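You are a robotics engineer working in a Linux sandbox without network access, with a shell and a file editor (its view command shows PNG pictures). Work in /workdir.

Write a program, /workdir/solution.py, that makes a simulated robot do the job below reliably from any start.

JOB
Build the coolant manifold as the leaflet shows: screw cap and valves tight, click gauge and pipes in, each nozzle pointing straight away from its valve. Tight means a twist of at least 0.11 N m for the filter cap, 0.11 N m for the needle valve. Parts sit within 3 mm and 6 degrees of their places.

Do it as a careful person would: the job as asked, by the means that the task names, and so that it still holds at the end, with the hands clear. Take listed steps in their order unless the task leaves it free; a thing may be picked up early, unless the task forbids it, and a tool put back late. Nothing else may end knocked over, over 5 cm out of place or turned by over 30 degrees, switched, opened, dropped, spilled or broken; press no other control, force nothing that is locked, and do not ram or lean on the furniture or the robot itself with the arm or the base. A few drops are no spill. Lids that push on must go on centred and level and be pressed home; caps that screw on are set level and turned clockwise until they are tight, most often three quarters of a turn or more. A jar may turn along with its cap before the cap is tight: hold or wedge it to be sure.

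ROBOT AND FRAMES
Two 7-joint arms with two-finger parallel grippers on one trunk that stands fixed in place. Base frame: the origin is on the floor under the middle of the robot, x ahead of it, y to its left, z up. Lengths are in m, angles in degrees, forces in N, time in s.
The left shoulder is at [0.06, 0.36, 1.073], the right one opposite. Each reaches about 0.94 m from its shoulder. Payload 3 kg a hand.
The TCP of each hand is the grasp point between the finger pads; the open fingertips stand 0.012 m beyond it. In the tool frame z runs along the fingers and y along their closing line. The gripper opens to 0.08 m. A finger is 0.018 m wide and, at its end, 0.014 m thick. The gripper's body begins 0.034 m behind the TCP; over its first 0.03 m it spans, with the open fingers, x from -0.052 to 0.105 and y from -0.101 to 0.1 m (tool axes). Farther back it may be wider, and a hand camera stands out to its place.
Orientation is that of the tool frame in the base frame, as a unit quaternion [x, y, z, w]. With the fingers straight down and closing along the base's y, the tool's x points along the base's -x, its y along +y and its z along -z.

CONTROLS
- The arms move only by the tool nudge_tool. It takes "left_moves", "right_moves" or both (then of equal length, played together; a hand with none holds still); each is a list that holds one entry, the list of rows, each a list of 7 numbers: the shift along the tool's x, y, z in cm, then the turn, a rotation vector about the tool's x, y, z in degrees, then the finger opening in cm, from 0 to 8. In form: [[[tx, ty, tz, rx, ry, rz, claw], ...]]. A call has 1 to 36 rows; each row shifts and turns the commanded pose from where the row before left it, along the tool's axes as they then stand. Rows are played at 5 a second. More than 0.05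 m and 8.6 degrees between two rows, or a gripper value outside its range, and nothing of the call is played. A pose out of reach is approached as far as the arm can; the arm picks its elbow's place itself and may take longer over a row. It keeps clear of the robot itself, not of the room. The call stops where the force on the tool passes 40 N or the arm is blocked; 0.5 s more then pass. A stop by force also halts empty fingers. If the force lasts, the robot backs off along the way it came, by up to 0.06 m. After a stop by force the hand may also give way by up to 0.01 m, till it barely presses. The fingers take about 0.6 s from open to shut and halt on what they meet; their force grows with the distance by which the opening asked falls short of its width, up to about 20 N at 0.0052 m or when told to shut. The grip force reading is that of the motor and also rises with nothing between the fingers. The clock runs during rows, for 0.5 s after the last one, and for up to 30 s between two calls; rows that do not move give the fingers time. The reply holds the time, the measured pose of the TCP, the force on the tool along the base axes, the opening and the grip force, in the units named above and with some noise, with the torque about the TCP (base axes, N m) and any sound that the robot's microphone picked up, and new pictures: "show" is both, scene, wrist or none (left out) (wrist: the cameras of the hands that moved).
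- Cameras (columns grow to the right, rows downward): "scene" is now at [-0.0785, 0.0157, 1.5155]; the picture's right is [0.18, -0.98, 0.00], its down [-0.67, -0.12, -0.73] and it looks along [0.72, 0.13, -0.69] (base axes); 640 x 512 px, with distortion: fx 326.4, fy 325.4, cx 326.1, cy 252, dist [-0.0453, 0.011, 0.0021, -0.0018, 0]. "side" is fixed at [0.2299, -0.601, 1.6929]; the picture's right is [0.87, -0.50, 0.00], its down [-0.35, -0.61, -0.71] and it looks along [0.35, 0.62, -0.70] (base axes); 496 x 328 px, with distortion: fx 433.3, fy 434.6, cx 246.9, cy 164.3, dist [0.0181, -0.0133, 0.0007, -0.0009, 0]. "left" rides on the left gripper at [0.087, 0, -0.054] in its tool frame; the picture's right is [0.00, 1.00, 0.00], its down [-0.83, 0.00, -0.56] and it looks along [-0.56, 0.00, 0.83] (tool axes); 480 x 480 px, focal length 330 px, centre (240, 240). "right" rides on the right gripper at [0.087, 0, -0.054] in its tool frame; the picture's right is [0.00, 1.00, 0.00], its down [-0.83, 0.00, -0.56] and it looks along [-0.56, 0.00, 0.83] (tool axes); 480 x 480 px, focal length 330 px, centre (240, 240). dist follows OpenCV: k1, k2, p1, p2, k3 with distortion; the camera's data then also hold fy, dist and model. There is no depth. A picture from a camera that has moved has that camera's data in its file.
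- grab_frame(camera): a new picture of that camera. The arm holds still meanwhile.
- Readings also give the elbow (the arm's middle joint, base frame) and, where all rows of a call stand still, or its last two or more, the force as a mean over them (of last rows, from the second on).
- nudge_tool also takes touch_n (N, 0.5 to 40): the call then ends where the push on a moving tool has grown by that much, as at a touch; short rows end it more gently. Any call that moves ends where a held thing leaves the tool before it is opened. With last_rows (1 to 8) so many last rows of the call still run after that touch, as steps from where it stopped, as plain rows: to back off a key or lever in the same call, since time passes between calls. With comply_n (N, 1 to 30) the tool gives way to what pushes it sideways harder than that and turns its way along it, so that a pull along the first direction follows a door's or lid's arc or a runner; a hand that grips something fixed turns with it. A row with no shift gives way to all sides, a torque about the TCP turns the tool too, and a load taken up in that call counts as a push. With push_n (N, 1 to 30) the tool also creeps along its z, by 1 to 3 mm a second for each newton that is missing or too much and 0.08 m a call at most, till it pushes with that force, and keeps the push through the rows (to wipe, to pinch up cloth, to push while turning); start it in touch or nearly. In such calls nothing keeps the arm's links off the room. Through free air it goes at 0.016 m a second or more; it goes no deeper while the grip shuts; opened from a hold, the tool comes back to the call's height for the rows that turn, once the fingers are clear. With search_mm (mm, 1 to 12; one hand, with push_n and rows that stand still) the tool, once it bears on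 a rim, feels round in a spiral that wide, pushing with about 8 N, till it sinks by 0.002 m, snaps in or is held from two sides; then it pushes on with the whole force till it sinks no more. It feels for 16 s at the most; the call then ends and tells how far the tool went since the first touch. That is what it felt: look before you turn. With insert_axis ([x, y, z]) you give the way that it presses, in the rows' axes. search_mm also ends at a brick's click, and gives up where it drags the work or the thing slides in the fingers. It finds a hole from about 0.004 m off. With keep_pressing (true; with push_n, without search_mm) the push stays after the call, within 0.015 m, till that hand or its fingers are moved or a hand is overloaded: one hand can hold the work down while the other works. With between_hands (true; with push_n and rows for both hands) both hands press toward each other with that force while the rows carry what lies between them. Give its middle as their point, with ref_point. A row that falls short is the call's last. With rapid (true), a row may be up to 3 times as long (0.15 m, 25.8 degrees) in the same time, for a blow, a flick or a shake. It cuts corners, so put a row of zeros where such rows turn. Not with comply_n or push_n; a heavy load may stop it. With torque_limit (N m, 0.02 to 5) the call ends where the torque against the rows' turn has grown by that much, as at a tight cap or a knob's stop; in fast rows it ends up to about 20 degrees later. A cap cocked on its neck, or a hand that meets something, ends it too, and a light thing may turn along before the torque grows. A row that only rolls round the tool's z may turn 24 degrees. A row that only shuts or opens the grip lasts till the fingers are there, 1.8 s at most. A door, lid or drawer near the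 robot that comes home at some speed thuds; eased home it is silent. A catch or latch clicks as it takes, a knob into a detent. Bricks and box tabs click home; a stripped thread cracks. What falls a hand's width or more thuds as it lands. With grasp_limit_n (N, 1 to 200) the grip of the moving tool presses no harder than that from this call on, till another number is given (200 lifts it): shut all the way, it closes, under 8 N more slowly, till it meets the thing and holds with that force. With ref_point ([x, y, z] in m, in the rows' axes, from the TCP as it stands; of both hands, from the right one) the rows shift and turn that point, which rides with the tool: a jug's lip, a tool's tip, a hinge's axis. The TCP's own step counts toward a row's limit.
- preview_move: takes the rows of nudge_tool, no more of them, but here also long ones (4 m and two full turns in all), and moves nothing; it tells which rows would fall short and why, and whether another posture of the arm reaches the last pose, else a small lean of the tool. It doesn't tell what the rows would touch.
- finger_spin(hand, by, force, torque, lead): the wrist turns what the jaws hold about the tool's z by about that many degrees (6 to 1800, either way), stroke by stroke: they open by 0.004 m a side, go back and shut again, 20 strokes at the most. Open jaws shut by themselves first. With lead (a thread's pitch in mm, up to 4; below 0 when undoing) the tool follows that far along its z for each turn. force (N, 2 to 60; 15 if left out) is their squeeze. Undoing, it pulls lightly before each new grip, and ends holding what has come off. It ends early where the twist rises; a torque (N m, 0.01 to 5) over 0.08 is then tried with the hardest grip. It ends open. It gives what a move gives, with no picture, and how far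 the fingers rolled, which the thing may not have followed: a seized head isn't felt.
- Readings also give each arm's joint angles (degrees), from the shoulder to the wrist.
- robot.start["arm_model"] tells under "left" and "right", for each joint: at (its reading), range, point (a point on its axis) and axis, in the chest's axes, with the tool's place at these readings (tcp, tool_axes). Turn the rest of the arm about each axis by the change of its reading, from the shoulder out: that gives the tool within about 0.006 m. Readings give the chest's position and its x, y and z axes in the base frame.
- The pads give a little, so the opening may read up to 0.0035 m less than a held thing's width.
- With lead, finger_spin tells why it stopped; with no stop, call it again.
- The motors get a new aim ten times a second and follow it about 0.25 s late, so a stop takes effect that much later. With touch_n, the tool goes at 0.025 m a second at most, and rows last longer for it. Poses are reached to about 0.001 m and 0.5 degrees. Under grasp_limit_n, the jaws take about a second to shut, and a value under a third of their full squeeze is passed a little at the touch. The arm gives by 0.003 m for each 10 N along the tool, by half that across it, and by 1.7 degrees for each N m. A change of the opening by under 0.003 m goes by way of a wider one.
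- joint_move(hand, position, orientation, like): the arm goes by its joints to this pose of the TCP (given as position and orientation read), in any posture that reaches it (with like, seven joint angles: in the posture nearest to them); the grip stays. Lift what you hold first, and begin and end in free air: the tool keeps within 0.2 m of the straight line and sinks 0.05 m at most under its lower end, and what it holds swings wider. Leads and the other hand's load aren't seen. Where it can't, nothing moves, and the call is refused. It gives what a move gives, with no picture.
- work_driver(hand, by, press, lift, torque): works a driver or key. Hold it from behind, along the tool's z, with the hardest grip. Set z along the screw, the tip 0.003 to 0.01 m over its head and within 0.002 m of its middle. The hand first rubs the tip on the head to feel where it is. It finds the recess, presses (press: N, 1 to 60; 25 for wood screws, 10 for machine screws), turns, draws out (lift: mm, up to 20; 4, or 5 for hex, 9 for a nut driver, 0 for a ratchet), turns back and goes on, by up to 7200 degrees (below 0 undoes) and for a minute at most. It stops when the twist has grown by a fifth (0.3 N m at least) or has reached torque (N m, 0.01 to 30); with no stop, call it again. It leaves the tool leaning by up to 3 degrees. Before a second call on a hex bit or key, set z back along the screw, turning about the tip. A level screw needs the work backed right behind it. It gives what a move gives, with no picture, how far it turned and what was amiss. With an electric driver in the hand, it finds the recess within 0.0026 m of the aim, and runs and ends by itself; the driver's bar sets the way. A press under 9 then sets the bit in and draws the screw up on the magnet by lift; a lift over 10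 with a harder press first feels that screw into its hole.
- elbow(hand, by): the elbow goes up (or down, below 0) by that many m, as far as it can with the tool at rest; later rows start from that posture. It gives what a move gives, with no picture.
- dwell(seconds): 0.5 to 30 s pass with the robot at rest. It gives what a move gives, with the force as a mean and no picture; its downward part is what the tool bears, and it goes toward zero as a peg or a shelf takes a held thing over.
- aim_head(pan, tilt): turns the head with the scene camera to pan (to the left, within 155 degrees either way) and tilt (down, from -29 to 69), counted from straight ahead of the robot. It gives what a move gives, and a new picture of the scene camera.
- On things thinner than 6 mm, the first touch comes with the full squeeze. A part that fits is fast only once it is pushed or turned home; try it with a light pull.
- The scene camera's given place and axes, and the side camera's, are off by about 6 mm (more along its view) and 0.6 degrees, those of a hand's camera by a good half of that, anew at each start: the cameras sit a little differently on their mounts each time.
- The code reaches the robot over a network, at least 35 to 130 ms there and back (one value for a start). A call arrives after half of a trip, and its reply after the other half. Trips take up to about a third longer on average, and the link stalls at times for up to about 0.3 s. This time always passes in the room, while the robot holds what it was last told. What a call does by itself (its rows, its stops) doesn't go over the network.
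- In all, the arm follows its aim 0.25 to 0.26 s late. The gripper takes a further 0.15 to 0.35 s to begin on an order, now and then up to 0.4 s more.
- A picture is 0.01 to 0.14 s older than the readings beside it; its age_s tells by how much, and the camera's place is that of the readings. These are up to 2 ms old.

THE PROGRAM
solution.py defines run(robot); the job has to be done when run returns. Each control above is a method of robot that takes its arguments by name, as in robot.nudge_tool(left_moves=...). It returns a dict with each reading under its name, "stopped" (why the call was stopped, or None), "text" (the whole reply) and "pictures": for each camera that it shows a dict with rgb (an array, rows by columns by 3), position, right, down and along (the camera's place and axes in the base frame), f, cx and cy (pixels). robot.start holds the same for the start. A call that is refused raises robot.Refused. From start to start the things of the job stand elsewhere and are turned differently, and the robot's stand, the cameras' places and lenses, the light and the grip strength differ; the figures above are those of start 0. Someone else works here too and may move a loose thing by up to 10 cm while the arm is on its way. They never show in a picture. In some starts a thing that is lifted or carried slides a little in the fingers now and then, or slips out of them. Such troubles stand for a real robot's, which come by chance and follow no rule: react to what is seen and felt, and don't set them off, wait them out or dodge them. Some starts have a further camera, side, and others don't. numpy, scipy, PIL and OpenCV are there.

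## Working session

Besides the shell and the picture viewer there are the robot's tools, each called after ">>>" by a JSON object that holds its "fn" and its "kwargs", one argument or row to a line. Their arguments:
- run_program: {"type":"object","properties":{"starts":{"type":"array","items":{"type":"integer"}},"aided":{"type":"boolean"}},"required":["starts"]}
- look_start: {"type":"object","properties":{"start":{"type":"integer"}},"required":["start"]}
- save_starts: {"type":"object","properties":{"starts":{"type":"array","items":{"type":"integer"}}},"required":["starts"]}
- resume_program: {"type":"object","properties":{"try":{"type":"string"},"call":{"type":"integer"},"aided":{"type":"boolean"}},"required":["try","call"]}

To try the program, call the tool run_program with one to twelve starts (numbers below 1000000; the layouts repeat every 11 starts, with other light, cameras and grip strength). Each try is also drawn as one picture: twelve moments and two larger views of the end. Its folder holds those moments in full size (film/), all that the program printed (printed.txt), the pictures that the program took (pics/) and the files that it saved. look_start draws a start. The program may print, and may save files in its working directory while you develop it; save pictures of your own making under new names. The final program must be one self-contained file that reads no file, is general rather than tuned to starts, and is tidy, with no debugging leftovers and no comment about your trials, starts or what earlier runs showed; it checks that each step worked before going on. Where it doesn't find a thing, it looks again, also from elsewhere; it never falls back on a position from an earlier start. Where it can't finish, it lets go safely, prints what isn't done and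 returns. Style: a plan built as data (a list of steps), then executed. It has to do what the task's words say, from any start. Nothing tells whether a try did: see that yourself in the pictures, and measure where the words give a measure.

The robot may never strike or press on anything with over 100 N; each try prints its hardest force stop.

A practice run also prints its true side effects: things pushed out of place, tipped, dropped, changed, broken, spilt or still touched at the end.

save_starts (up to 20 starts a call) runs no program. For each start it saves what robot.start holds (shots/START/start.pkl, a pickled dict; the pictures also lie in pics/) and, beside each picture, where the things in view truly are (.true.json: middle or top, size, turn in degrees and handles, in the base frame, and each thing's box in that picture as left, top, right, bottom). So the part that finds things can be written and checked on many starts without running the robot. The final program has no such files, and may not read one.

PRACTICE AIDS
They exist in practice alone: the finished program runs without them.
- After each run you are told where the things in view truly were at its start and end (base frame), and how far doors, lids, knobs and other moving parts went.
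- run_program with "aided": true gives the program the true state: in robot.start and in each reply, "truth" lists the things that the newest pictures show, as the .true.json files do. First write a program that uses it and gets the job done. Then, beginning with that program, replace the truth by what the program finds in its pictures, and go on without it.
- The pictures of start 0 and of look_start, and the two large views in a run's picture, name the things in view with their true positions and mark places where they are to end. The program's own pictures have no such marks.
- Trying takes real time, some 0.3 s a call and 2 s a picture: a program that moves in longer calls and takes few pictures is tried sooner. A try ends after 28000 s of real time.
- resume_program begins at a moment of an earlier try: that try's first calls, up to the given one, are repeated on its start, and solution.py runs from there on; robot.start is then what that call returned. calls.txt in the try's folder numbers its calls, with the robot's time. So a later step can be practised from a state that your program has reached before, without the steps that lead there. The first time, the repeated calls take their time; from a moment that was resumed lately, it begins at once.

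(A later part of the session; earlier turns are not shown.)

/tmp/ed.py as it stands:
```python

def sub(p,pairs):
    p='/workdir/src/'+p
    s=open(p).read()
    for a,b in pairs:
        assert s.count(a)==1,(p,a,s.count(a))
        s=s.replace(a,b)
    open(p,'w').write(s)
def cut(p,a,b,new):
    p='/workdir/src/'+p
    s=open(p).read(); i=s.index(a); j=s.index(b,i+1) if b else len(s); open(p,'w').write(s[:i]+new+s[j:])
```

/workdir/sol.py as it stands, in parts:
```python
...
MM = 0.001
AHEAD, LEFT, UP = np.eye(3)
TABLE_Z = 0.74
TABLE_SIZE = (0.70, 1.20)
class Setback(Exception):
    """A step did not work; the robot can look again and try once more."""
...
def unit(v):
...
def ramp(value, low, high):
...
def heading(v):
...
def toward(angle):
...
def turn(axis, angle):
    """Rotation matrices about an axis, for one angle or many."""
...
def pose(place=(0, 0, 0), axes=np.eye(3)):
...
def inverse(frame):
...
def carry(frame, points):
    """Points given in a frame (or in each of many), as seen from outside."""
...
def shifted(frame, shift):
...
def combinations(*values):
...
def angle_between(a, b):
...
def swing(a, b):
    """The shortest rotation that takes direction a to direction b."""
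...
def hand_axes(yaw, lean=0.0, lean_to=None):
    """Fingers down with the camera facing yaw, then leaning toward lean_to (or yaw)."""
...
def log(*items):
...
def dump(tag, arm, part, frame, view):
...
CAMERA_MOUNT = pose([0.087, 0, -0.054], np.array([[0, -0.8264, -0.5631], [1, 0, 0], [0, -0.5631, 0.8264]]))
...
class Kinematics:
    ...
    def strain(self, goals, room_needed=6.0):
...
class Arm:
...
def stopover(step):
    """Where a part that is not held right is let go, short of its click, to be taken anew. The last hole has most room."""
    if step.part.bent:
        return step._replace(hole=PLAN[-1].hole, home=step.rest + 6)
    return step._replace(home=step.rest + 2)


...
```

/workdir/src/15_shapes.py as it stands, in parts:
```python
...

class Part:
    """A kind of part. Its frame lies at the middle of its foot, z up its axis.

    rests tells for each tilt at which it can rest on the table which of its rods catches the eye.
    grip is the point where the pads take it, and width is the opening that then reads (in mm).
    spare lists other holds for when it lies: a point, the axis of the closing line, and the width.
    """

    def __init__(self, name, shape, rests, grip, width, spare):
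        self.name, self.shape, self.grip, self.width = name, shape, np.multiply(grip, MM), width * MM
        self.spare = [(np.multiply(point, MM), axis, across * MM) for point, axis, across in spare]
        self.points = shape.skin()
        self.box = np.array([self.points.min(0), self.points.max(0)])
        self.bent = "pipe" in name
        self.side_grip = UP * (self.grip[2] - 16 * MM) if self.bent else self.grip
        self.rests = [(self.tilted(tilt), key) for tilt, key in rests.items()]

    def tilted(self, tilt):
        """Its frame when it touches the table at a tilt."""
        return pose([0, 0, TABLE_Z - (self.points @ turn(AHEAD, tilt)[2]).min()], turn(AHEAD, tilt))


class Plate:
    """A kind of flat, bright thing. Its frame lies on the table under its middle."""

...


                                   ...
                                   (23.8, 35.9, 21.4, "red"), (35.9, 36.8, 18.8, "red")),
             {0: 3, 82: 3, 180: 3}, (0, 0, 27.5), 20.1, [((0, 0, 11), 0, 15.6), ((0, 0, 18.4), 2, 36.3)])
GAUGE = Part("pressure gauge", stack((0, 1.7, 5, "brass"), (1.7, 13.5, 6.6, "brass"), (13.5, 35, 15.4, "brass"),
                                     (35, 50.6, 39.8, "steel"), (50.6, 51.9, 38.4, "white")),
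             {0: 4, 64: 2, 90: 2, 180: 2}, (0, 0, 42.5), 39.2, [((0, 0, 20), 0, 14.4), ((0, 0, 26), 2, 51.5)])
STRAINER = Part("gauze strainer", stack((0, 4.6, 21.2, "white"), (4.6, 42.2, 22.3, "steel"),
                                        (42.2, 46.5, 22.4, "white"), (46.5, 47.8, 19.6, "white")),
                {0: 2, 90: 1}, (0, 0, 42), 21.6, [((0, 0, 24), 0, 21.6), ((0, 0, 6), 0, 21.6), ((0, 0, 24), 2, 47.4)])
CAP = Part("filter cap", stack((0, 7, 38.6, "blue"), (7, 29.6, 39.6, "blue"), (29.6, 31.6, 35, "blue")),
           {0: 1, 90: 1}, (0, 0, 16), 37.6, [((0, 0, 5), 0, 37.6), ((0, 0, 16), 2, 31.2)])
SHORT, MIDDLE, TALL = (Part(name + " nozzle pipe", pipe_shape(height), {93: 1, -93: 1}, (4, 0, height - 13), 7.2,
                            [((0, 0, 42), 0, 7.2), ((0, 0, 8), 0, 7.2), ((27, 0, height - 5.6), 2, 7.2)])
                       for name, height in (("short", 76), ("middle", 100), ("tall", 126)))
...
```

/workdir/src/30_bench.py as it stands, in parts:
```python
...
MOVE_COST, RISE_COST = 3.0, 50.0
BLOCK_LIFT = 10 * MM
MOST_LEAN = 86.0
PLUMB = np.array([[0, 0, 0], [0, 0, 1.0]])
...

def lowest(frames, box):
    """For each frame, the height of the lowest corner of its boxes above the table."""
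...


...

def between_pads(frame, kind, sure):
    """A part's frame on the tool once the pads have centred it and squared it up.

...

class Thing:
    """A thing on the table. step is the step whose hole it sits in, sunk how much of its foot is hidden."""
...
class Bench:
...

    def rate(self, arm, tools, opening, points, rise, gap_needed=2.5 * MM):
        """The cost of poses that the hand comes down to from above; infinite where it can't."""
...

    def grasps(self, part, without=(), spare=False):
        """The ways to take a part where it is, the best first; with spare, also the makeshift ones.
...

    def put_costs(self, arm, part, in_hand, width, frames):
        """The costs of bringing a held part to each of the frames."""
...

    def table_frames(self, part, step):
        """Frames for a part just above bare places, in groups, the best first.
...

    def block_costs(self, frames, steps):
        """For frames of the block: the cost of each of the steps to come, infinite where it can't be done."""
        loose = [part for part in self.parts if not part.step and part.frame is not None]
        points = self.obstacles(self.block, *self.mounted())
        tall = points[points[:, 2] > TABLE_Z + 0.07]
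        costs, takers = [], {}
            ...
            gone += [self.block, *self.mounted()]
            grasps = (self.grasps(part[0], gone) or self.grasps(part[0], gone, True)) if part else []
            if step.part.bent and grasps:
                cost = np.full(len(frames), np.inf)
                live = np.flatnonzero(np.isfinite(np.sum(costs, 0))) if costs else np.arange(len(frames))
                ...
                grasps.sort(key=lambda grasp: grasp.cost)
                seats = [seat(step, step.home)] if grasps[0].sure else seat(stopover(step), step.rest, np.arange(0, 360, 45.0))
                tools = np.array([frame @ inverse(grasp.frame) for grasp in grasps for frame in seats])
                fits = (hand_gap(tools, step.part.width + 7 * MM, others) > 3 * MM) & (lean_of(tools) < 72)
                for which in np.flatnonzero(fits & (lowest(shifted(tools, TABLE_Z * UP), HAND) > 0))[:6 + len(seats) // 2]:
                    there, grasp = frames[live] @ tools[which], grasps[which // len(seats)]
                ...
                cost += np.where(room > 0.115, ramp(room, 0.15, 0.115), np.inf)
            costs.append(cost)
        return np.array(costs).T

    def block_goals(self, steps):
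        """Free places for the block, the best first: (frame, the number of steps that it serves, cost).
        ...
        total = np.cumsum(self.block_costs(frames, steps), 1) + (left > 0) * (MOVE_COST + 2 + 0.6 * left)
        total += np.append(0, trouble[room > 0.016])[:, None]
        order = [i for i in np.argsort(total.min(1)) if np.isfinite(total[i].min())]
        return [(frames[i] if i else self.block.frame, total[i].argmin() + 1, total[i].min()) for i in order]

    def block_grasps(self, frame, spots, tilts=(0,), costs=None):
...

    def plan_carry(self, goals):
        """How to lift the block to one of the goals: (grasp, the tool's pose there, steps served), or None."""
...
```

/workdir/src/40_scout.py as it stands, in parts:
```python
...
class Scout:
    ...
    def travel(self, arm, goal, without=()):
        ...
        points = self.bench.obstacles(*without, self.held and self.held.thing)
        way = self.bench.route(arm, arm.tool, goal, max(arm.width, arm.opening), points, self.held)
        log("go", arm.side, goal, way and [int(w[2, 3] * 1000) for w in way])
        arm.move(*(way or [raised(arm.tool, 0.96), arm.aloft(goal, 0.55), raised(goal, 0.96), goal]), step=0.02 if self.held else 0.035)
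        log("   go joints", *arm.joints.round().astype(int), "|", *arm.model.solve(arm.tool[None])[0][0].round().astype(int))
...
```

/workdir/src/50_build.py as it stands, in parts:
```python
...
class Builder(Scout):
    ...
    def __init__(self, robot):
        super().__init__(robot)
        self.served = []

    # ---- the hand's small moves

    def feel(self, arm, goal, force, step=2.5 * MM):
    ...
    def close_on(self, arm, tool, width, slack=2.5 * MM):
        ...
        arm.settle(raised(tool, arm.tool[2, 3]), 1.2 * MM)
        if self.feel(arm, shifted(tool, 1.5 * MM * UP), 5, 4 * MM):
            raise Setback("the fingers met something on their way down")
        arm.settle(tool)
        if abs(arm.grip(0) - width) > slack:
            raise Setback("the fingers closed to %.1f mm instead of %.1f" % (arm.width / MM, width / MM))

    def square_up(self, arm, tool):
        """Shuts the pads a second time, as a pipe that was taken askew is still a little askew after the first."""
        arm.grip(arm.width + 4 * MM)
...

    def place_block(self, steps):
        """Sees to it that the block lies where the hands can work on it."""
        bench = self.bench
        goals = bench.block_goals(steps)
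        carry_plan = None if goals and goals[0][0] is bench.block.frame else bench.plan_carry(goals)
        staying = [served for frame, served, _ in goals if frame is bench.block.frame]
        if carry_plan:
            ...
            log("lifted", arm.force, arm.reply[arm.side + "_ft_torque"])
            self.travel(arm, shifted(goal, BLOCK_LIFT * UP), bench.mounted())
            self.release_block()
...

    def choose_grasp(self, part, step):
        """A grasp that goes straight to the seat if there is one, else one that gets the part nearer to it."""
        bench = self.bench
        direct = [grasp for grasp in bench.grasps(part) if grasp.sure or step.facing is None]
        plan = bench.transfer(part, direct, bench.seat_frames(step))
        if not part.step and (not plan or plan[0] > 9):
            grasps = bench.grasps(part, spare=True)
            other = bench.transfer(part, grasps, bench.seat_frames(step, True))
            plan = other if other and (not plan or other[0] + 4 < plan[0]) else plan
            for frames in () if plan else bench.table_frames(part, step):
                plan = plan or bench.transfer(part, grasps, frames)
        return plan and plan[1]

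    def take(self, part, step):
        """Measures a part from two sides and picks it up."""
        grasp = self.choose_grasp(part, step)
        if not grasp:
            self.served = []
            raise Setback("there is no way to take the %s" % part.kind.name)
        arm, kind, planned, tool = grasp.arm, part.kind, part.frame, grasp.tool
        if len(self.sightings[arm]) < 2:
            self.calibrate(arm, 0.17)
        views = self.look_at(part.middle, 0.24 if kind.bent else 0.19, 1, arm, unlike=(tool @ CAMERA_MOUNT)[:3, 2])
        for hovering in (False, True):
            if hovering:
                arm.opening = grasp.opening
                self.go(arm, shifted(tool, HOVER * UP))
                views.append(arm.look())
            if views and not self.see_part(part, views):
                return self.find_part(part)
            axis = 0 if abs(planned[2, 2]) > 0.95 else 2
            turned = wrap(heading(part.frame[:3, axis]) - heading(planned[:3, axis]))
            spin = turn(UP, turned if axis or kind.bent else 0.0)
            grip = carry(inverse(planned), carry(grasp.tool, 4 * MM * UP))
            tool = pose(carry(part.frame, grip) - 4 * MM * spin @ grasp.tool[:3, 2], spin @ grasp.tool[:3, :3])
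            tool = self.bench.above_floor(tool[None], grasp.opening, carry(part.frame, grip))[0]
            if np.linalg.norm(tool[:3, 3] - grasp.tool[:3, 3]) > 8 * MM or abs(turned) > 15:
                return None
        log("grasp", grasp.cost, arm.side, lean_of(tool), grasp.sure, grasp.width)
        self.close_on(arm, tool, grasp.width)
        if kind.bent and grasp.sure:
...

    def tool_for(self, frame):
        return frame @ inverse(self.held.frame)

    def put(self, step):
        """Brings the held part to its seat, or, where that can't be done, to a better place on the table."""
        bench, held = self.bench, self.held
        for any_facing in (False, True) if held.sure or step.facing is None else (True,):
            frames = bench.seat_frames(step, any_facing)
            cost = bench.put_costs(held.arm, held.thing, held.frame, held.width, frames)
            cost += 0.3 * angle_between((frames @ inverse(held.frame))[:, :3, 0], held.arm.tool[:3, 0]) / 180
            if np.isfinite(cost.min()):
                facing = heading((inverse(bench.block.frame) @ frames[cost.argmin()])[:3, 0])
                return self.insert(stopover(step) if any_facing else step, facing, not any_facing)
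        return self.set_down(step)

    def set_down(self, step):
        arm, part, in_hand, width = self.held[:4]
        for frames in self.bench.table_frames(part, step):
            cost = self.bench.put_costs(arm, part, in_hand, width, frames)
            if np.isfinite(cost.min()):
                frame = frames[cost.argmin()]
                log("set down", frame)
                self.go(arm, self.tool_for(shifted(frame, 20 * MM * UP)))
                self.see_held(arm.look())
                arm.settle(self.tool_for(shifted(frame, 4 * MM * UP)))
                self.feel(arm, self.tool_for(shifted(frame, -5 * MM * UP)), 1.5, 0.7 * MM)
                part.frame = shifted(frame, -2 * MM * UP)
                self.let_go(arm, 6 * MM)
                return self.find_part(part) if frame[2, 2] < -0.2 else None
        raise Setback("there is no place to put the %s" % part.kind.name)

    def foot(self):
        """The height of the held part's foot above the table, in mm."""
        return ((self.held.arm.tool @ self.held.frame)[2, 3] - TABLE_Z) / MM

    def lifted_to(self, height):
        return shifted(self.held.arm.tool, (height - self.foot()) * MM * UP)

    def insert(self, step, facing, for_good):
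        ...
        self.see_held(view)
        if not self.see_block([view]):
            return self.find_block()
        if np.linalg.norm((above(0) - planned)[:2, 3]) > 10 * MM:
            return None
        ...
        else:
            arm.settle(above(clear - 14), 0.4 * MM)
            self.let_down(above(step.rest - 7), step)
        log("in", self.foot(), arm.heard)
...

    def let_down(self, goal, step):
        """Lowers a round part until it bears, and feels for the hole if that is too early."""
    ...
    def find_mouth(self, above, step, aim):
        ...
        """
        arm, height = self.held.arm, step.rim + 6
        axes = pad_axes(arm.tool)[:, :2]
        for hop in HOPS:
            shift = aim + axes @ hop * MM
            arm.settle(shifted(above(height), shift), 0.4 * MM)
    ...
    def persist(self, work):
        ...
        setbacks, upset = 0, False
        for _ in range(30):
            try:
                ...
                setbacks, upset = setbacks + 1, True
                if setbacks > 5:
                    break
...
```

```bash
cd /workdir && cp -r src /tmp/src_016 && python3 - <<'E'
exec(open('/tmp/ed.py').read())
# ---- shapes
cut('15_shapes.py','class Part:','class Plate:','''class Part:
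    """A kind of part. Its frame lies at the middle of its foot, z up its axis.

    rests tells for each tilt at which it can rest on the table which of its rods catches the eye.
    grip is the point where the pads take it as it stands, and width is the opening that then reads (in mm).
    holds is for when it doesn't stand, the best first: a point, the axis that runs through the pads there
    (None for a hold on its two ends), and the width.
    """

    def __init__(self, name, shape, rests, grip, width, holds):
        self.name, self.shape, self.grip, self.width = name, shape, np.multiply(grip, MM), width * MM
        self.holds = [(np.multiply(point, MM), axis, across * MM) for point, axis, across in holds]
        self.points = shape.skin()
        self.box = np.array([self.points.min(0), self.points.max(0)])
        self.bent = "pipe" in name
        self.rests = [(self.tilted(tilt), key) for tilt, key in rests.items()]

    def tilted(self, tilt):
        """Its frame when it touches the table at a tilt."""
        return pose([0, 0, TABLE_Z - (self.points @ turn(AHEAD, tilt)[2]).min()], turn(AHEAD, tilt))


''')
sub('15_shapes.py',[
("(0, 0, 27.5), 20.1, [((0, 0, 11), 0, 15.6), ((0, 0, 18.4), 2, 36.3)])","(0, 0, 27.5), 20.1,\n             [((0, 0, 27.5), 2, 20.1), ((0, 0, 11), 2, 15.6), ((0, 0, 18.4), None, 36.3)])"),
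("(0, 0, 42.5), 39.2, [((0, 0, 20), 0, 14.4), ((0, 0, 26), 2, 51.5)])","(0, 0, 42.5), 39.2,\n             [((0, 0, 42.5), 2, 39.2), ((0, 0, 20), 2, 14.4), ((0, 0, 26), None, 50)])"),
("{0: 2, 90: 1}, (0, 0, 42), 21.6, [((0, 0, 24), 0, 21.6), ((0, 0, 6), 0, 21.6), ((0, 0, 24), 2, 47.4)])","{0: 2, 90: 2}, (0, 0, 42), 21.6,\n                [((0, 0, 42), 2, 21.6), ((0, 0, 24), 2, 21.6), ((0, 0, 6), 2, 21.6), ((0, 0, 24), None, 47.4)])"),
("(0, 0, 16), 37.6, [((0, 0, 5), 0, 37.6), ((0, 0, 16), 2, 31.2)])","(0, 0, 16), 37.6, [((0, 0, 16), 2, 37.6), ((0, 0, 5), 2, 37.6), ((0, 0, 16), None, 31.2)])"),
("[((0, 0, 42), 0, 7.2), ((0, 0, 8), 0, 7.2), ((27, 0, height - 5.6), 2, 7.2)])",
 "[((0, 0, z), 2, 7.2) for z in [*range(height - 29, 40, -14), 8]]\n                            + [((0, 0, 25.5), 2, 12.4), ((26, 0, height - 5.6), 0, 7.2), ((43, 0, height - 5.6), 0, 10.2)])"),
])
# ---- bench
sub('30_bench.py',[('''def lowest(frames, box):''','''def box_lift(frames, box, points, margin):
    """For each frame, how far it has to rise for its boxes to pass over the points with a margin."""
    into, points = np.float32(inverse(frames)), np.float32(points)
    local = into[:, :3, :3] @ points.T + into[:, :3, 3:]
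    up = np.where(abs(into[:, :3, 2:3]) < 1e-4, np.float32(1e-4), into[:, :3, 2:3])
    lifts = []
    for low, high in np.float32(np.sort(box.reshape(-1, 2, 3), 1) + [[-margin], [margin]]):
        near, far = (local - low[:, None]) / up, (local - high[:, None]) / up
        enter, leave = np.minimum(near, far).max(1), np.maximum(near, far).min(1)
        lifts.append(np.where(enter < leave, leave, -1).max(1, initial=-1))
    return np.max(lifts, 0)


def lowest(frames, box):'''),
('BLOCK_LIFT = 10 * MM\n','BLOCK_LIFT, PART_LIFT, PART_MARGIN = 10 * MM, 22 * MM, 12 * MM\n'),
('''    def rate(self,''','''    def low_route(self, arm, start, goal, points, held):
        """A way on which a held part stays low and off the table's edge, so that a slip does little harm; or None."""
        hand, box = hand_boxes(held.width), held.thing.kind.box
        points = points[np.argsort(-points[:, 2])]
        tops = points[np.unique((points[:, :2] / (6 * MM)).round(), axis=0, return_index=True)[1]]

        def leg(a, b):
            tools = arm.between(a, b, 0.015)
            parts, near = tools @ held.frame, tops[box_gap(pose(tops), PLUMB, tools[::3, :3, 3] * [1, 1, 0] + UP) < 0.25]
            lift = np.max([box_lift(tools, hand, near, PART_MARGIN), box_lift(parts, box, near, PART_MARGIN),
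                           PART_LIFT - lowest(parts, box), PART_MARGIN - lowest(tools, hand)], 0)
            return shifted(tools, lift[:, None] * UP)

        asides = [np.zeros(3), *0.07 * toward(np.arange(0, 360, 45.0))]
        outs = [(shifted(start, aside), leg(start, shifted(start, aside))) for aside in asides]
        backs = [(shifted(goal, aside), leg(shifted(goal, aside), goal)) for aside in asides]
        ways, first = [], leg(start, start)
        for (out, leaving), (back, coming) in itertools.product(outs, backs):
            way = np.concatenate([first, leaving, leg(out, back), coming])
            index = np.arange(len(way))
            ramps = way[:, 2, 3] - 0.015 * np.maximum(0, abs(index - index[:, None]) - 1)
            way[:, 2, 3] = np.max([ramps.max(1), start[2, 3] - 0.015 * index, goal[2, 3] - 0.015 * index[::-1]], 0)
            parts = way @ held.frame
            risk = lowest(parts, box) + 0.03 + 0.2 * ramp(self.table_margin(parts[:, :3, 3]), 0.07, 0.0)
            ways.append((risk.sum() + 10 * risk.max(), way))
        for _, way in sorted(ways, key=lambda entry: entry[0])[:12]:
            if np.isfinite(arm.model.strain(way, 2.0)).all() and hand_gap(way, held.width, points, arm).min() > 5 * MM:
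                return [*way, goal]
        return None

    def rate(self,'''),
])
cut('30_bench.py','def between_pads','class Thing:','''def between_pads(frame, kind):
    """A standing part's frame on the tool once the pads have centred it and squared it up."""
    z = unit(frame[:3, 2] * [1, 0, 1])
    x = frame[:3, 0] * [1, not kind.bent, 1]
    x = unit(x - z * (x @ z))
    axes = np.column_stack([x, np.cross(z, x), z])
    touch = UP * inverse(frame)[2, 3]
    return pose(carry(frame, touch) * [1, 0, 1] - axes @ touch, axes)


def axes_across(line, on_ends):
    """Tool axes from above with the pads on both sides of a line, or on its two ends."""
    if on_ends:
        closing = unit(line * [1, 1, 0]) * np.array([[1], [-1]])[:2 * (abs(line[2]) < 0.5)]
    else:
        closing = turn(line, np.arange(0, 360, 12.0)) @ unit(np.cross(line, UP + 1e-6 * AHEAD))
        closing = closing[abs(closing[:, 2]) < 0.45]
    index, lean = combinations(range(len(closing)), (0, -10, 10, -20, 20, -27, 27, -35, 35, -45, 45, -55, 55))
    y = closing[index.astype(int)]
    z = (turn(y, lean) @ unit(y * y[:, 2:] - UP)[..., None])[..., 0]
    return np.stack([np.cross(y, z), y, z], -1)


def raising_hold(kind):
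    """The frame on the tool of a part that was taken off the bare table for standing it up."""
    rest = next(rest for rest, _ in kind.rests if abs(rest[2, 2]) < 0.5)
    tool = pose(carry(rest, kind.holds[0][0]), hand_axes(heading(-rest[:3, 2]), 20 if kind.bent else 27))
    return inverse(shifted(tool, UP * max(0.0, 1.3 * MM - lowest(tool[None], hand_boxes(kind.width))[0]))) @ rest


''')
cut('30_bench.py','    def grasps(self','    def put_costs','''    def holds(self, part, points, spare):
        """Sets of tool axes for a part, each with its cost, point, width, and the part's frame as the pads shut.

        A pipe that stands in a hole turns there, so it can be taken askew.
        """
        kind, frame = part.kind, part.frame
        if not part.upright:
            for rank, (point, axis, width) in enumerate(kind.holds[:None if spare else 1]):
                axes = axes_across(frame[:3, 2 if axis is None else axis], axis is None)
                yield axes, min(rank, 1) + (axis is None) + (axes[:, 2, 1] / 0.3) ** 2, point, width, frame
        elif kind.bent:
            spout = np.array([[0, kind.box[0, 1], kind.box[1, 2] - 12 * MM], kind.box[1] + 0.06 * UP])
            for twist in (0, -12, 12, -24, 24, -36, 36, -50, 50):
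                turned = frame @ pose(axes=turn(UP, np.linspace(0, twist, 6)))
                if not twist or box_gap(turned, spout, points).min() > 5 * MM:
                    axes = hand_axes(*combinations(heading(turned[-1, :3, 0]) + np.array([0, 180]), np.arange(-50, 51, 5)))
                    yield axes, abs(twist) / 40 + 0.5 * (axes[:, :, 0] @ turned[-1, :3, 0] > 0), kind.grip, kind.width, turned[-1]
        else:
            leans = (0, -10, 10, -20, 20, -30, 30, -40, 40, -48, 48)
            yield hand_axes(*combinations(heading(frame[:3, 0]) + np.arange(0, 360, 15), leans)), 0.0, kind.grip, kind.width, frame

    def grasps(self, part, without=(), spare=False):
        """The ways to take a part where it is, the best first; with spare, also the makeshift ones."""
        kind, frame = part.kind, part.frame
        points, own = self.obstacles(part, *without), carry(frame, kind.points)
        holds, found = list(self.holds(part, points, spare)), []
        for play, tight in ((7 * MM, 0.0), (4 * MM, 1.0), (2 * MM, 2.5)):
            for axes, extra, point, width, taken in holds:
                grip = carry(taken, point)
                opening = width + 2 * MM + 2 * play + 26 * MM * math.tan(math.radians(angle_between(taken[:3, 0], frame[:3, 0])))
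                tools = self.above_floor(pose(grip - 4 * MM * axes[:, :, 2], axes), opening, grip)
                tilt = angle_between(-axes[:, :, 2], frame[:3, 2])
                base = tight + extra + (np.minimum(tilt, 90) / 40) ** 2 + (lean_of(tools) / 60) ** 2 + 0.5 * (tilt > 5)
                fine = (hand_gap(tools, opening, own) > 1.5 * MM) & (abs(carry(inverse(tools), grip)).max(1, initial=0) < 10.5 * MM)
                if kind.bent and not part.upright:
                    fine &= hand_gap(tools, width + 4 * MM, own) > 0.5 * MM
                tools, base = tools[fine], base[fine]
                for arm in self.arms:
                    for cost, tool in zip(base + self.rate(arm, tools, opening, points, 0.045, min(2.5 * MM, play / 2)), tools):
                        if np.isfinite(cost):
                            in_hand = between_pads(inverse(tool) @ taken, kind) if part.upright else inverse(tool) @ taken
                            found.append(Grasp(cost, arm, tool, in_hand, width, opening, part.upright))
            if found and min(grasp.cost for grasp in found) < (2.5 if part.upright else 5.0) + tight:
                break
        return sorted(found, key=lambda grasp: grasp.cost)

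''')
cut('30_bench.py','    def table_frames','    def block_costs','''    def bare_places(self, part, step, arms):
        """A few places on the table with room round them, from which the arms get to the step's hole; the best first."""
        points = self.obstacles(part)
        spots = Patch(self.table, np.array(TABLE_SIZE) / 2 - 0.08, 0.03).places.reshape(-1, 3)
        room = box_gap(pose(spots), PLUMB, points) - part.kind.box[1, 2] / 2
        tall = box_gap(pose(spots), PLUMB, points[points[:, 2] > TABLE_Z + 0.05])
        hole = carry(self.block.frame, seat(step, 0)[:3, 3])
        cost = np.min([reach_cost(arm, spots) + np.minimum(reach_cost(arm, hole), 5) for arm in arms], 0)
        cost += np.where(room > 0.025, 2 * ramp(room, 0.08, 0.02) + 2 * ramp(tall, 0.2, 0.1), np.inf)
        cost += 4 * np.linalg.norm(spots - part.middle, axis=1) + 2 * ramp(self.table_margin(spots), 0.16, 0.06)
        for _ in range(6):
            if np.isfinite(cost.min()):
                spot = spots[cost.argmin()]
                cost[np.linalg.norm(spots - spot, axis=1) < 0.07] = np.inf
                yield spot

    def standing_frames(self, part, step):
        """For each bare place, the frames of a part that stands just above it."""
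        for spot in () if part.kind.bent else self.bare_places(part, step, self.arms):
            yield pose(spot + 2 * MM * UP, turn(UP, np.arange(0, 360, 15.0)))

    def raising_arms(self, part, step):
        """The arms that could stand a part up if it lay well."""
        return [arm for arm in self.arms if not part.kind.bent or np.isfinite(
            self.put_costs(arm, part, raising_hold(part.kind), part.kind.width, self.seat_frames(step, True)).min())]

    def lying_frame(self, held, step):
        """Where to lay a held part, as flat as its hold allows and turned so that it can be raised from there; or None."""
        kind, points = held.thing.kind, self.obstacles(held.thing)
        lean, aside = combinations(np.arange(-49, 36, 7), (-24, -12, 0, 12, 24))
        tools = pose(axes=hand_axes(0 * lean, lean) @ turn(AHEAD, aside))
        body = carry(tools @ held.frame, kind.points)
        bottom = np.minimum(body[..., 2].min(1), lowest(tools, hand_boxes(held.width + 12 * MM)) + TABLE_Z - 0.5 * MM)
        fall = body[..., 2].mean(1) - bottom + 0.03 * abs((tools @ held.frame)[:, 2, 2]) + 0.1 * MM * np.hypot(lean, aside)
        flat = shifted(tools @ held.frame, np.c_[-body.mean(1)[:, :2], 2 * MM - bottom])[np.argsort(fall)[:5]]
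        turned = (pose(axes=turn(UP, np.arange(0, 360, 15.0))) @ flat[:, None]).reshape(-1, 4, 4)
        arms, plans = self.raising_arms(held.thing, step) or self.arms, []
        for rank, spot in enumerate(self.bare_places(held.thing, step, arms)):
            frames = shifted(turned, spot)
            onward = pose(carry(frames, kind.holds[0][0]) * [1, 1, 0] + (TABLE_Z + 0.03) * UP, hand_axes(heading(-frames[:, :3, 2]), 24))
            cost = self.put_costs(held.arm, held.thing, held.frame, held.width + 5 * MM, frames)
            cost += np.repeat(np.sort(fall)[:5], 24) / (5 * MM) + 0.5 * rank
            cost += np.min([self.rate(arm, onward, kind.width + 0.016, points, 0.045).clip(max=9) for arm in arms], 0)
            plans.append((cost.min(), frames[cost.argmin()]))
        cost, frame = min(plans, key=lambda plan: plan[0], default=(np.inf, None))
        return frame if np.isfinite(cost) else None

''')
sub('30_bench.py',[('''            grasps = (self.grasps(part[0], gone) or self.grasps(part[0], gone, True)) if part else []
''','''            grasps = self.grasps(part[0], gone) if part else []
            if step.part.bent and not (grasps and grasps[0].sure):
                grasps = [Grasp(0.0, arm, None, raising_hold(step.part), None, None, False) for arm in self.arms]
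'''),
("            if step.part.bent and grasps:\n","            if step.part.bent:\n"),
("& (lean_of(tools) < 72)\n","& (lean_of(tools) < MOST_LEAN)\n"),
("seats = [seat(step, step.home)] if grasps[0].sure else seat(stopover(step), step.rest, np.arange(0, 360, 45.0))","seats = [seat(step, step.home)] if grasps[0].sure else seat(stopover(step), step.rest + 6, np.arange(0, 360, 30.0))"),
("[:6 + len(seats) // 2]:","[:6 if grasps[0].sure else None]:"),
("            costs.append(cost)\n","""            beside = carry(frames, seat(step, 0)[:3, 3] - 0.05 * LEFT * step.part.bent)
            costs.append(cost + (0.3 + 0.5 * step.part.bent) * ramp(self.table_margin(beside), 0.12, 0.03))
"""),
])
# ---- scout
sub('40_scout.py',[('''        way = self.bench.route(arm, arm.tool, goal, max(arm.width, arm.opening), points, self.held)
        log("go", arm.side, goal, way and [int(w[2, 3] * 1000) for w in way])
''','''        with_part = self.held and self.held.thing is not self.bench.block
        way = (with_part and self.bench.low_route(arm, arm.tool, goal, points, self.held)
               or self.bench.route(arm, arm.tool, goal, max(arm.width, arm.opening), points, self.held))
        log("go", arm.side, goal, way and [int(w[2, 3] * 1000) for w in way[::1 + len(way) // 8]], way and len(way))
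''')])
# ---- builder
cut('50_build.py','    def choose_grasp','    def tool_for','''    def choose_grasp(self, part, step):
        """A grasp that goes straight to the seat if there is one, else one that gets the part nearer to it."""
        bench = self.bench
        direct = [grasp for grasp in bench.grasps(part) if grasp.sure or step.facing is None]
        plan = bench.transfer(part, direct, bench.seat_frames(step))
        if not part.step and (not plan or plan[0] > 9):
            grasps = bench.grasps(part, spare=True)
            other = bench.transfer(part, grasps, bench.seat_frames(step, True))
            plan = other if other and (not plan or other[0] + 4 < plan[0]) else plan
            for frames in () if plan else bench.standing_frames(part, step):
                plan = plan or bench.transfer(part, grasps, frames)
            if not plan and grasps and bench.raising_arms(part, step):
                return min(grasps, key=lambda grasp: grasp.cost + 4 * abs(grasp.frame[2, 2]) * (not part.kind.bent))
        return plan and plan[1]

    def take(self, part, step):
        """Measures a part from two sides and picks it up."""
        grasp = self.choose_grasp(part, step)
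        if not grasp:
            return self.make_room(part, step)
        arm, kind, planned, tool = grasp.arm, part.kind, part.frame, grasp.tool
        grip = carry(inverse(planned), carry(tool, 4 * MM * UP))
        if len(self.sightings[arm]) < 2:
            self.calibrate(arm, 0.17)
        views = self.look_at(part.middle, 0.24 if kind.bent else 0.19, 1, arm, unlike=(tool @ CAMERA_MOUNT)[:3, 2])
        for hovering in (False, True):
            if hovering:
                arm.opening = grasp.opening
                self.go(arm, shifted(tool, HOVER * UP))
                views.append(arm.look())
            if views and not self.see_part(part, views):
                return self.find_part(part)
            spin = part.frame[:3, :3] @ planned[:3, :3].T if kind.bent or not grasp.sure else swing(planned[:3, 2], part.frame[:3, 2])
            tool = pose(carry(part.frame, grip) - 4 * MM * spin @ grasp.tool[:3, 2], spin @ grasp.tool[:3, :3])
            tool = self.bench.above_floor(tool[None], grasp.opening, carry(part.frame, grip))[0]
            if np.linalg.norm(tool[:3, 3] - grasp.tool[:3, 3]) > 8 * MM or np.abs(spin - np.eye(3)).max() > 0.26:
                return None
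        log("grasp", grasp.cost, arm.side, lean_of(tool), grasp.sure, grasp.width)
        self.close_on(arm, tool, grasp.width, 2.5 * MM if abs(grasp.frame[1, 2]) < 0.5 or kind.bent else 8 * MM)
        if kind.bent and grasp.sure:
            self.square_up(arm, tool)
        view, shape = arm.look(), kind.shape.above(part.sunk)
        in_hand = inverse(view.tool) @ part.frame
        in_hand = between_pads(in_hand, kind) if grasp.sure else shifted(in_hand, -LEFT * carry(in_hand, grip))
        axes = pad_axes(view.tool)
        nozzle_shows = kind.bent and in_hand[0, 0] > 0.3
        frame, quality = fit_shape(shape, view.tool @ in_hand, [view], [0.6, 0.2, 0.1, 0, 0.2, 2 * nozzle_shows],
                                   (2, 1, 0.7), axes, grip)
        log("closed", quality, arm.width, arm.reply[arm.side + "_grip_force"], ((frame - view.tool @ in_hand)[:3, 3] @ axes / MM).round(1), angle_between(frame[:3, 0], (view.tool @ in_hand)[:3, 0]))
        dump("closed", arm, part, in_hand, view)
        if part.step and self.feel(arm, shifted(arm.tool, 5 * MM * UP), 3, 1 * MM):
            part.fast = True
            return self.let_go(arm)
        self.held, self.tries = Held(arm, part, inverse(view.tool) @ frame, arm.width, grasp.sure, shape, quality), 0
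        rise = part.sunk + 15 * MM
        part.step, part.sunk = None, 0.0
        return arm.move(shifted(arm.tool, rise * UP), step=6 * MM)

    def make_room(self, part, step):
        """For a part that can't be taken: moves the block, which may be in the way or badly placed, and looks again."""
        self.place_block(PLAN[PLAN.index(step):], None if part.step else part)
        if not part.step:
            self.find_part(part)
        raise Setback("there was no way to take the %s" % part.kind.name)

''')
cut('50_build.py','    def put(self','    def foot(self','''    def put(self, step):
        """Brings the held part to its seat, or, where that can't be done, to a better place on the table."""
        bench, held = self.bench, self.held
        ways = [False] * ((held.sure or step.facing is None) and self.tries < 3) + [True] * (self.tries < 4)
        for any_facing in ways:
            frames = bench.seat_frames(step, any_facing)
            cost = bench.put_costs(held.arm, held.thing, held.frame, held.width, frames)
            cost += 0.3 * angle_between((frames @ inverse(held.frame))[:, :3, 0], held.arm.tool[:3, 0]) / 180
            if np.isfinite(cost.min()):
                facing = heading((inverse(bench.block.frame) @ frames[cost.argmin()])[:3, 0])
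                return self.insert(stopover(step) if any_facing else step, facing, not any_facing)
        self.set_down(step)
        return self.find_part(held.thing)

    def set_down(self, step):
        """Stands the held part on a bare place, or lays it there."""
        arm, part, in_hand, width = self.held[:4]
        for frames in self.bench.standing_frames(part, step):
            cost = self.bench.put_costs(arm, part, in_hand, width, frames)
            if np.isfinite(cost.min()):
                frame = frames[cost.argmin()]
                break
        else:
            frame = self.bench.lying_frame(self.held, step)
        if frame is None:
            raise Setback("there is no place to put the %s" % part.kind.name)
        log("set down", frame)
        self.go(arm, self.tool_for(shifted(frame, 20 * MM * UP)))
        self.see_held(arm.look())
        if not self.feel(arm, self.tool_for(shifted(frame, 6 * MM * UP)), 3):
            self.feel(arm, self.tool_for(shifted(frame, -5 * MM * UP)), 1.5, 0.7 * MM)
        part.frame = shifted(frame, -2 * MM * UP)
        self.let_go(arm, 6 * MM)

''')
sub('50_build.py',[('''        self.served = []

    # ---- the hand''','''        self.served = []
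        self.tries = 0

    # ---- the hand'''),
('''        if not self.see_block([view]):
            return self.find_block()
        if np.linalg.norm((above(0)''','''        self.tries += 1
        if not self.see_block([view]) and self.tries == 1:
            return self.find_block()
        if np.linalg.norm((above(0)'''),
('''            arm.settle(above(clear - 14), 0.4 * MM)
            self.let_down(''','''            self.approach(above(clear - 14))
            self.let_down('''),
('''        arm, height = self.held.arm, step.rim + 6
        axes = pad_axes(arm.tool)[:, :2]
''','''        arm, height = self.held.arm, step.rim + 6
        axes = pad_axes(arm.tool)[:, :2]
        self.approach(shifted(above(height), aim))
'''),
('''    def let_down(self''','''    def approach(self, goal):
        """Comes down to a pose just above a hole."""
        arm = self.held.arm
        if self.feel(arm, goal, 6, 4 * MM):
            arm.move(shifted(arm.tool, 15 * MM * UP), step=5 * MM)
            arm.missed.append(goal)
            raise Setback("the hand met something on its way to the hole")
        arm.settle(goal, 0.4 * MM)

    def let_down(self'''),
('''        if self.feel(arm, shifted(tool, 1.5 * MM * UP), 5, 4 * MM):
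            raise Setback("the fingers met something on their way down")
        arm.settle(tool)
        if abs(arm.grip(0) - width) > slack:
            raise''','''        arm.missed.append(tool)
        if not self.feel(arm, shifted(tool, 1.5 * MM * UP), 5, 4 * MM):
            arm.settle(tool)
        elif arm.tool[2, 3] > tool[2, 3] + 2.5 * MM:
            raise Setback("the fingers met something on their way down")
        if abs(arm.grip(0) - width) > slack:
            raise'''),
('''width / MM))

    def square_up''','''width / MM))
        arm.missed.pop()

    def square_up'''),
('''    def place_block(self, steps):
        """Sees to it that the block lies where the hands can work on it."""
        bench = self.bench
        goals = bench.block_goals(steps)
        carry_plan = None if goals and goals[0][0] is bench.block.frame else bench.plan_carry(goals)
''','''    def place_block(self, steps, clear_of=None):
        """Sees to it that the block lies where the hands can work on it, and if need be well clear of a part."""
        bench = self.bench
        goals = bench.block_goals(steps, clear_of)
        carry_plan = None if goals and goals[0][0] is bench.block.frame else bench.plan_carry(goals, clear_of)
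'''),
("self.travel(arm, shifted(goal, BLOCK_LIFT * UP), bench.mounted())","self.travel(arm, shifted(goal, BLOCK_LIFT * UP), [*bench.mounted(), clear_of])"),
("for _ in range(30):","for _ in range(40):"),("if setbacks > 5:","if setbacks > 7:"),
])
sub('30_bench.py',[("def block_goals(self, steps):","def block_goals(self, steps, clear_of=None):"),
('''        total += np.append(0, trouble[room > 0.016])[:, None]
''','''        total += np.append(0, trouble[room > 0.016])[:, None]
        if clear_of:
            total += 30 * ramp(box_gap(frames, BLOCK.box, carry(clear_of.frame, clear_of.kind.points)), 0.12, 0.02)[:, None]
'''),
("def plan_carry(self, goals):","def plan_carry(self, goals, clear_of=None):"),
('''        points = self.obstacles(self.block, *self.mounted())
        best, plan, routed''','''        points = self.obstacles(self.block, *self.mounted(), clear_of)
        best, plan, routed'''),
])
E
sh build.sh; python3 -c "import sol"; sed -n 1,12p t9.py
```

```text
import sys; sys.path.insert(0,'/workdir')
from dev import *
import copy
sol.log=lambda *a:None
BS=pickle.load(open("/tmp/benches.pkl","rb"))
def random_bench(seed):
    r=np.random.default_rng(seed); L=r.integers(11); b0=BS[L]
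    b=Bench(b0.arms,b0.table,b0.leaflet[b0.leaflet[:,2]<.751]-.01*UP); b.unknown=.045; T=b.table
    if L==5: b.arms=b.arms[1:]
    def free(kind,F,gap):
        P=carry(F,kind.points)
        return b.table_margin(P).min()>.01 and box_gap(F[None],kind.box+[[0,0,-1],[0,0,1]],b.obstacles())[0]>gap
```

```bash
cd /workdir && ls && wc -l src/*.py && cat build.sh
```

```text
__pycache__
ba.py
build.sh
dev.py
ed.py
geo.py
hook.py
lg.sh
lib.py
mont.py
near.py
pics
pp.sh
runs
shots
sol.py
solution.py
src
start0
stat.sh
t10.py
t6.py
t7.py
t8.py
t9.py
   109 src/00_head.py
    16 src/05_debug.py
   193 src/10_arm.py
   185 src/15_shapes.py
   326 src/20_view.py
    33 src/25_plan.py
   534 src/30_bench.py
   264 src/40_scout.py
   450 src/50_build.py
  2110 total
cat src/*.py > sol.py
```

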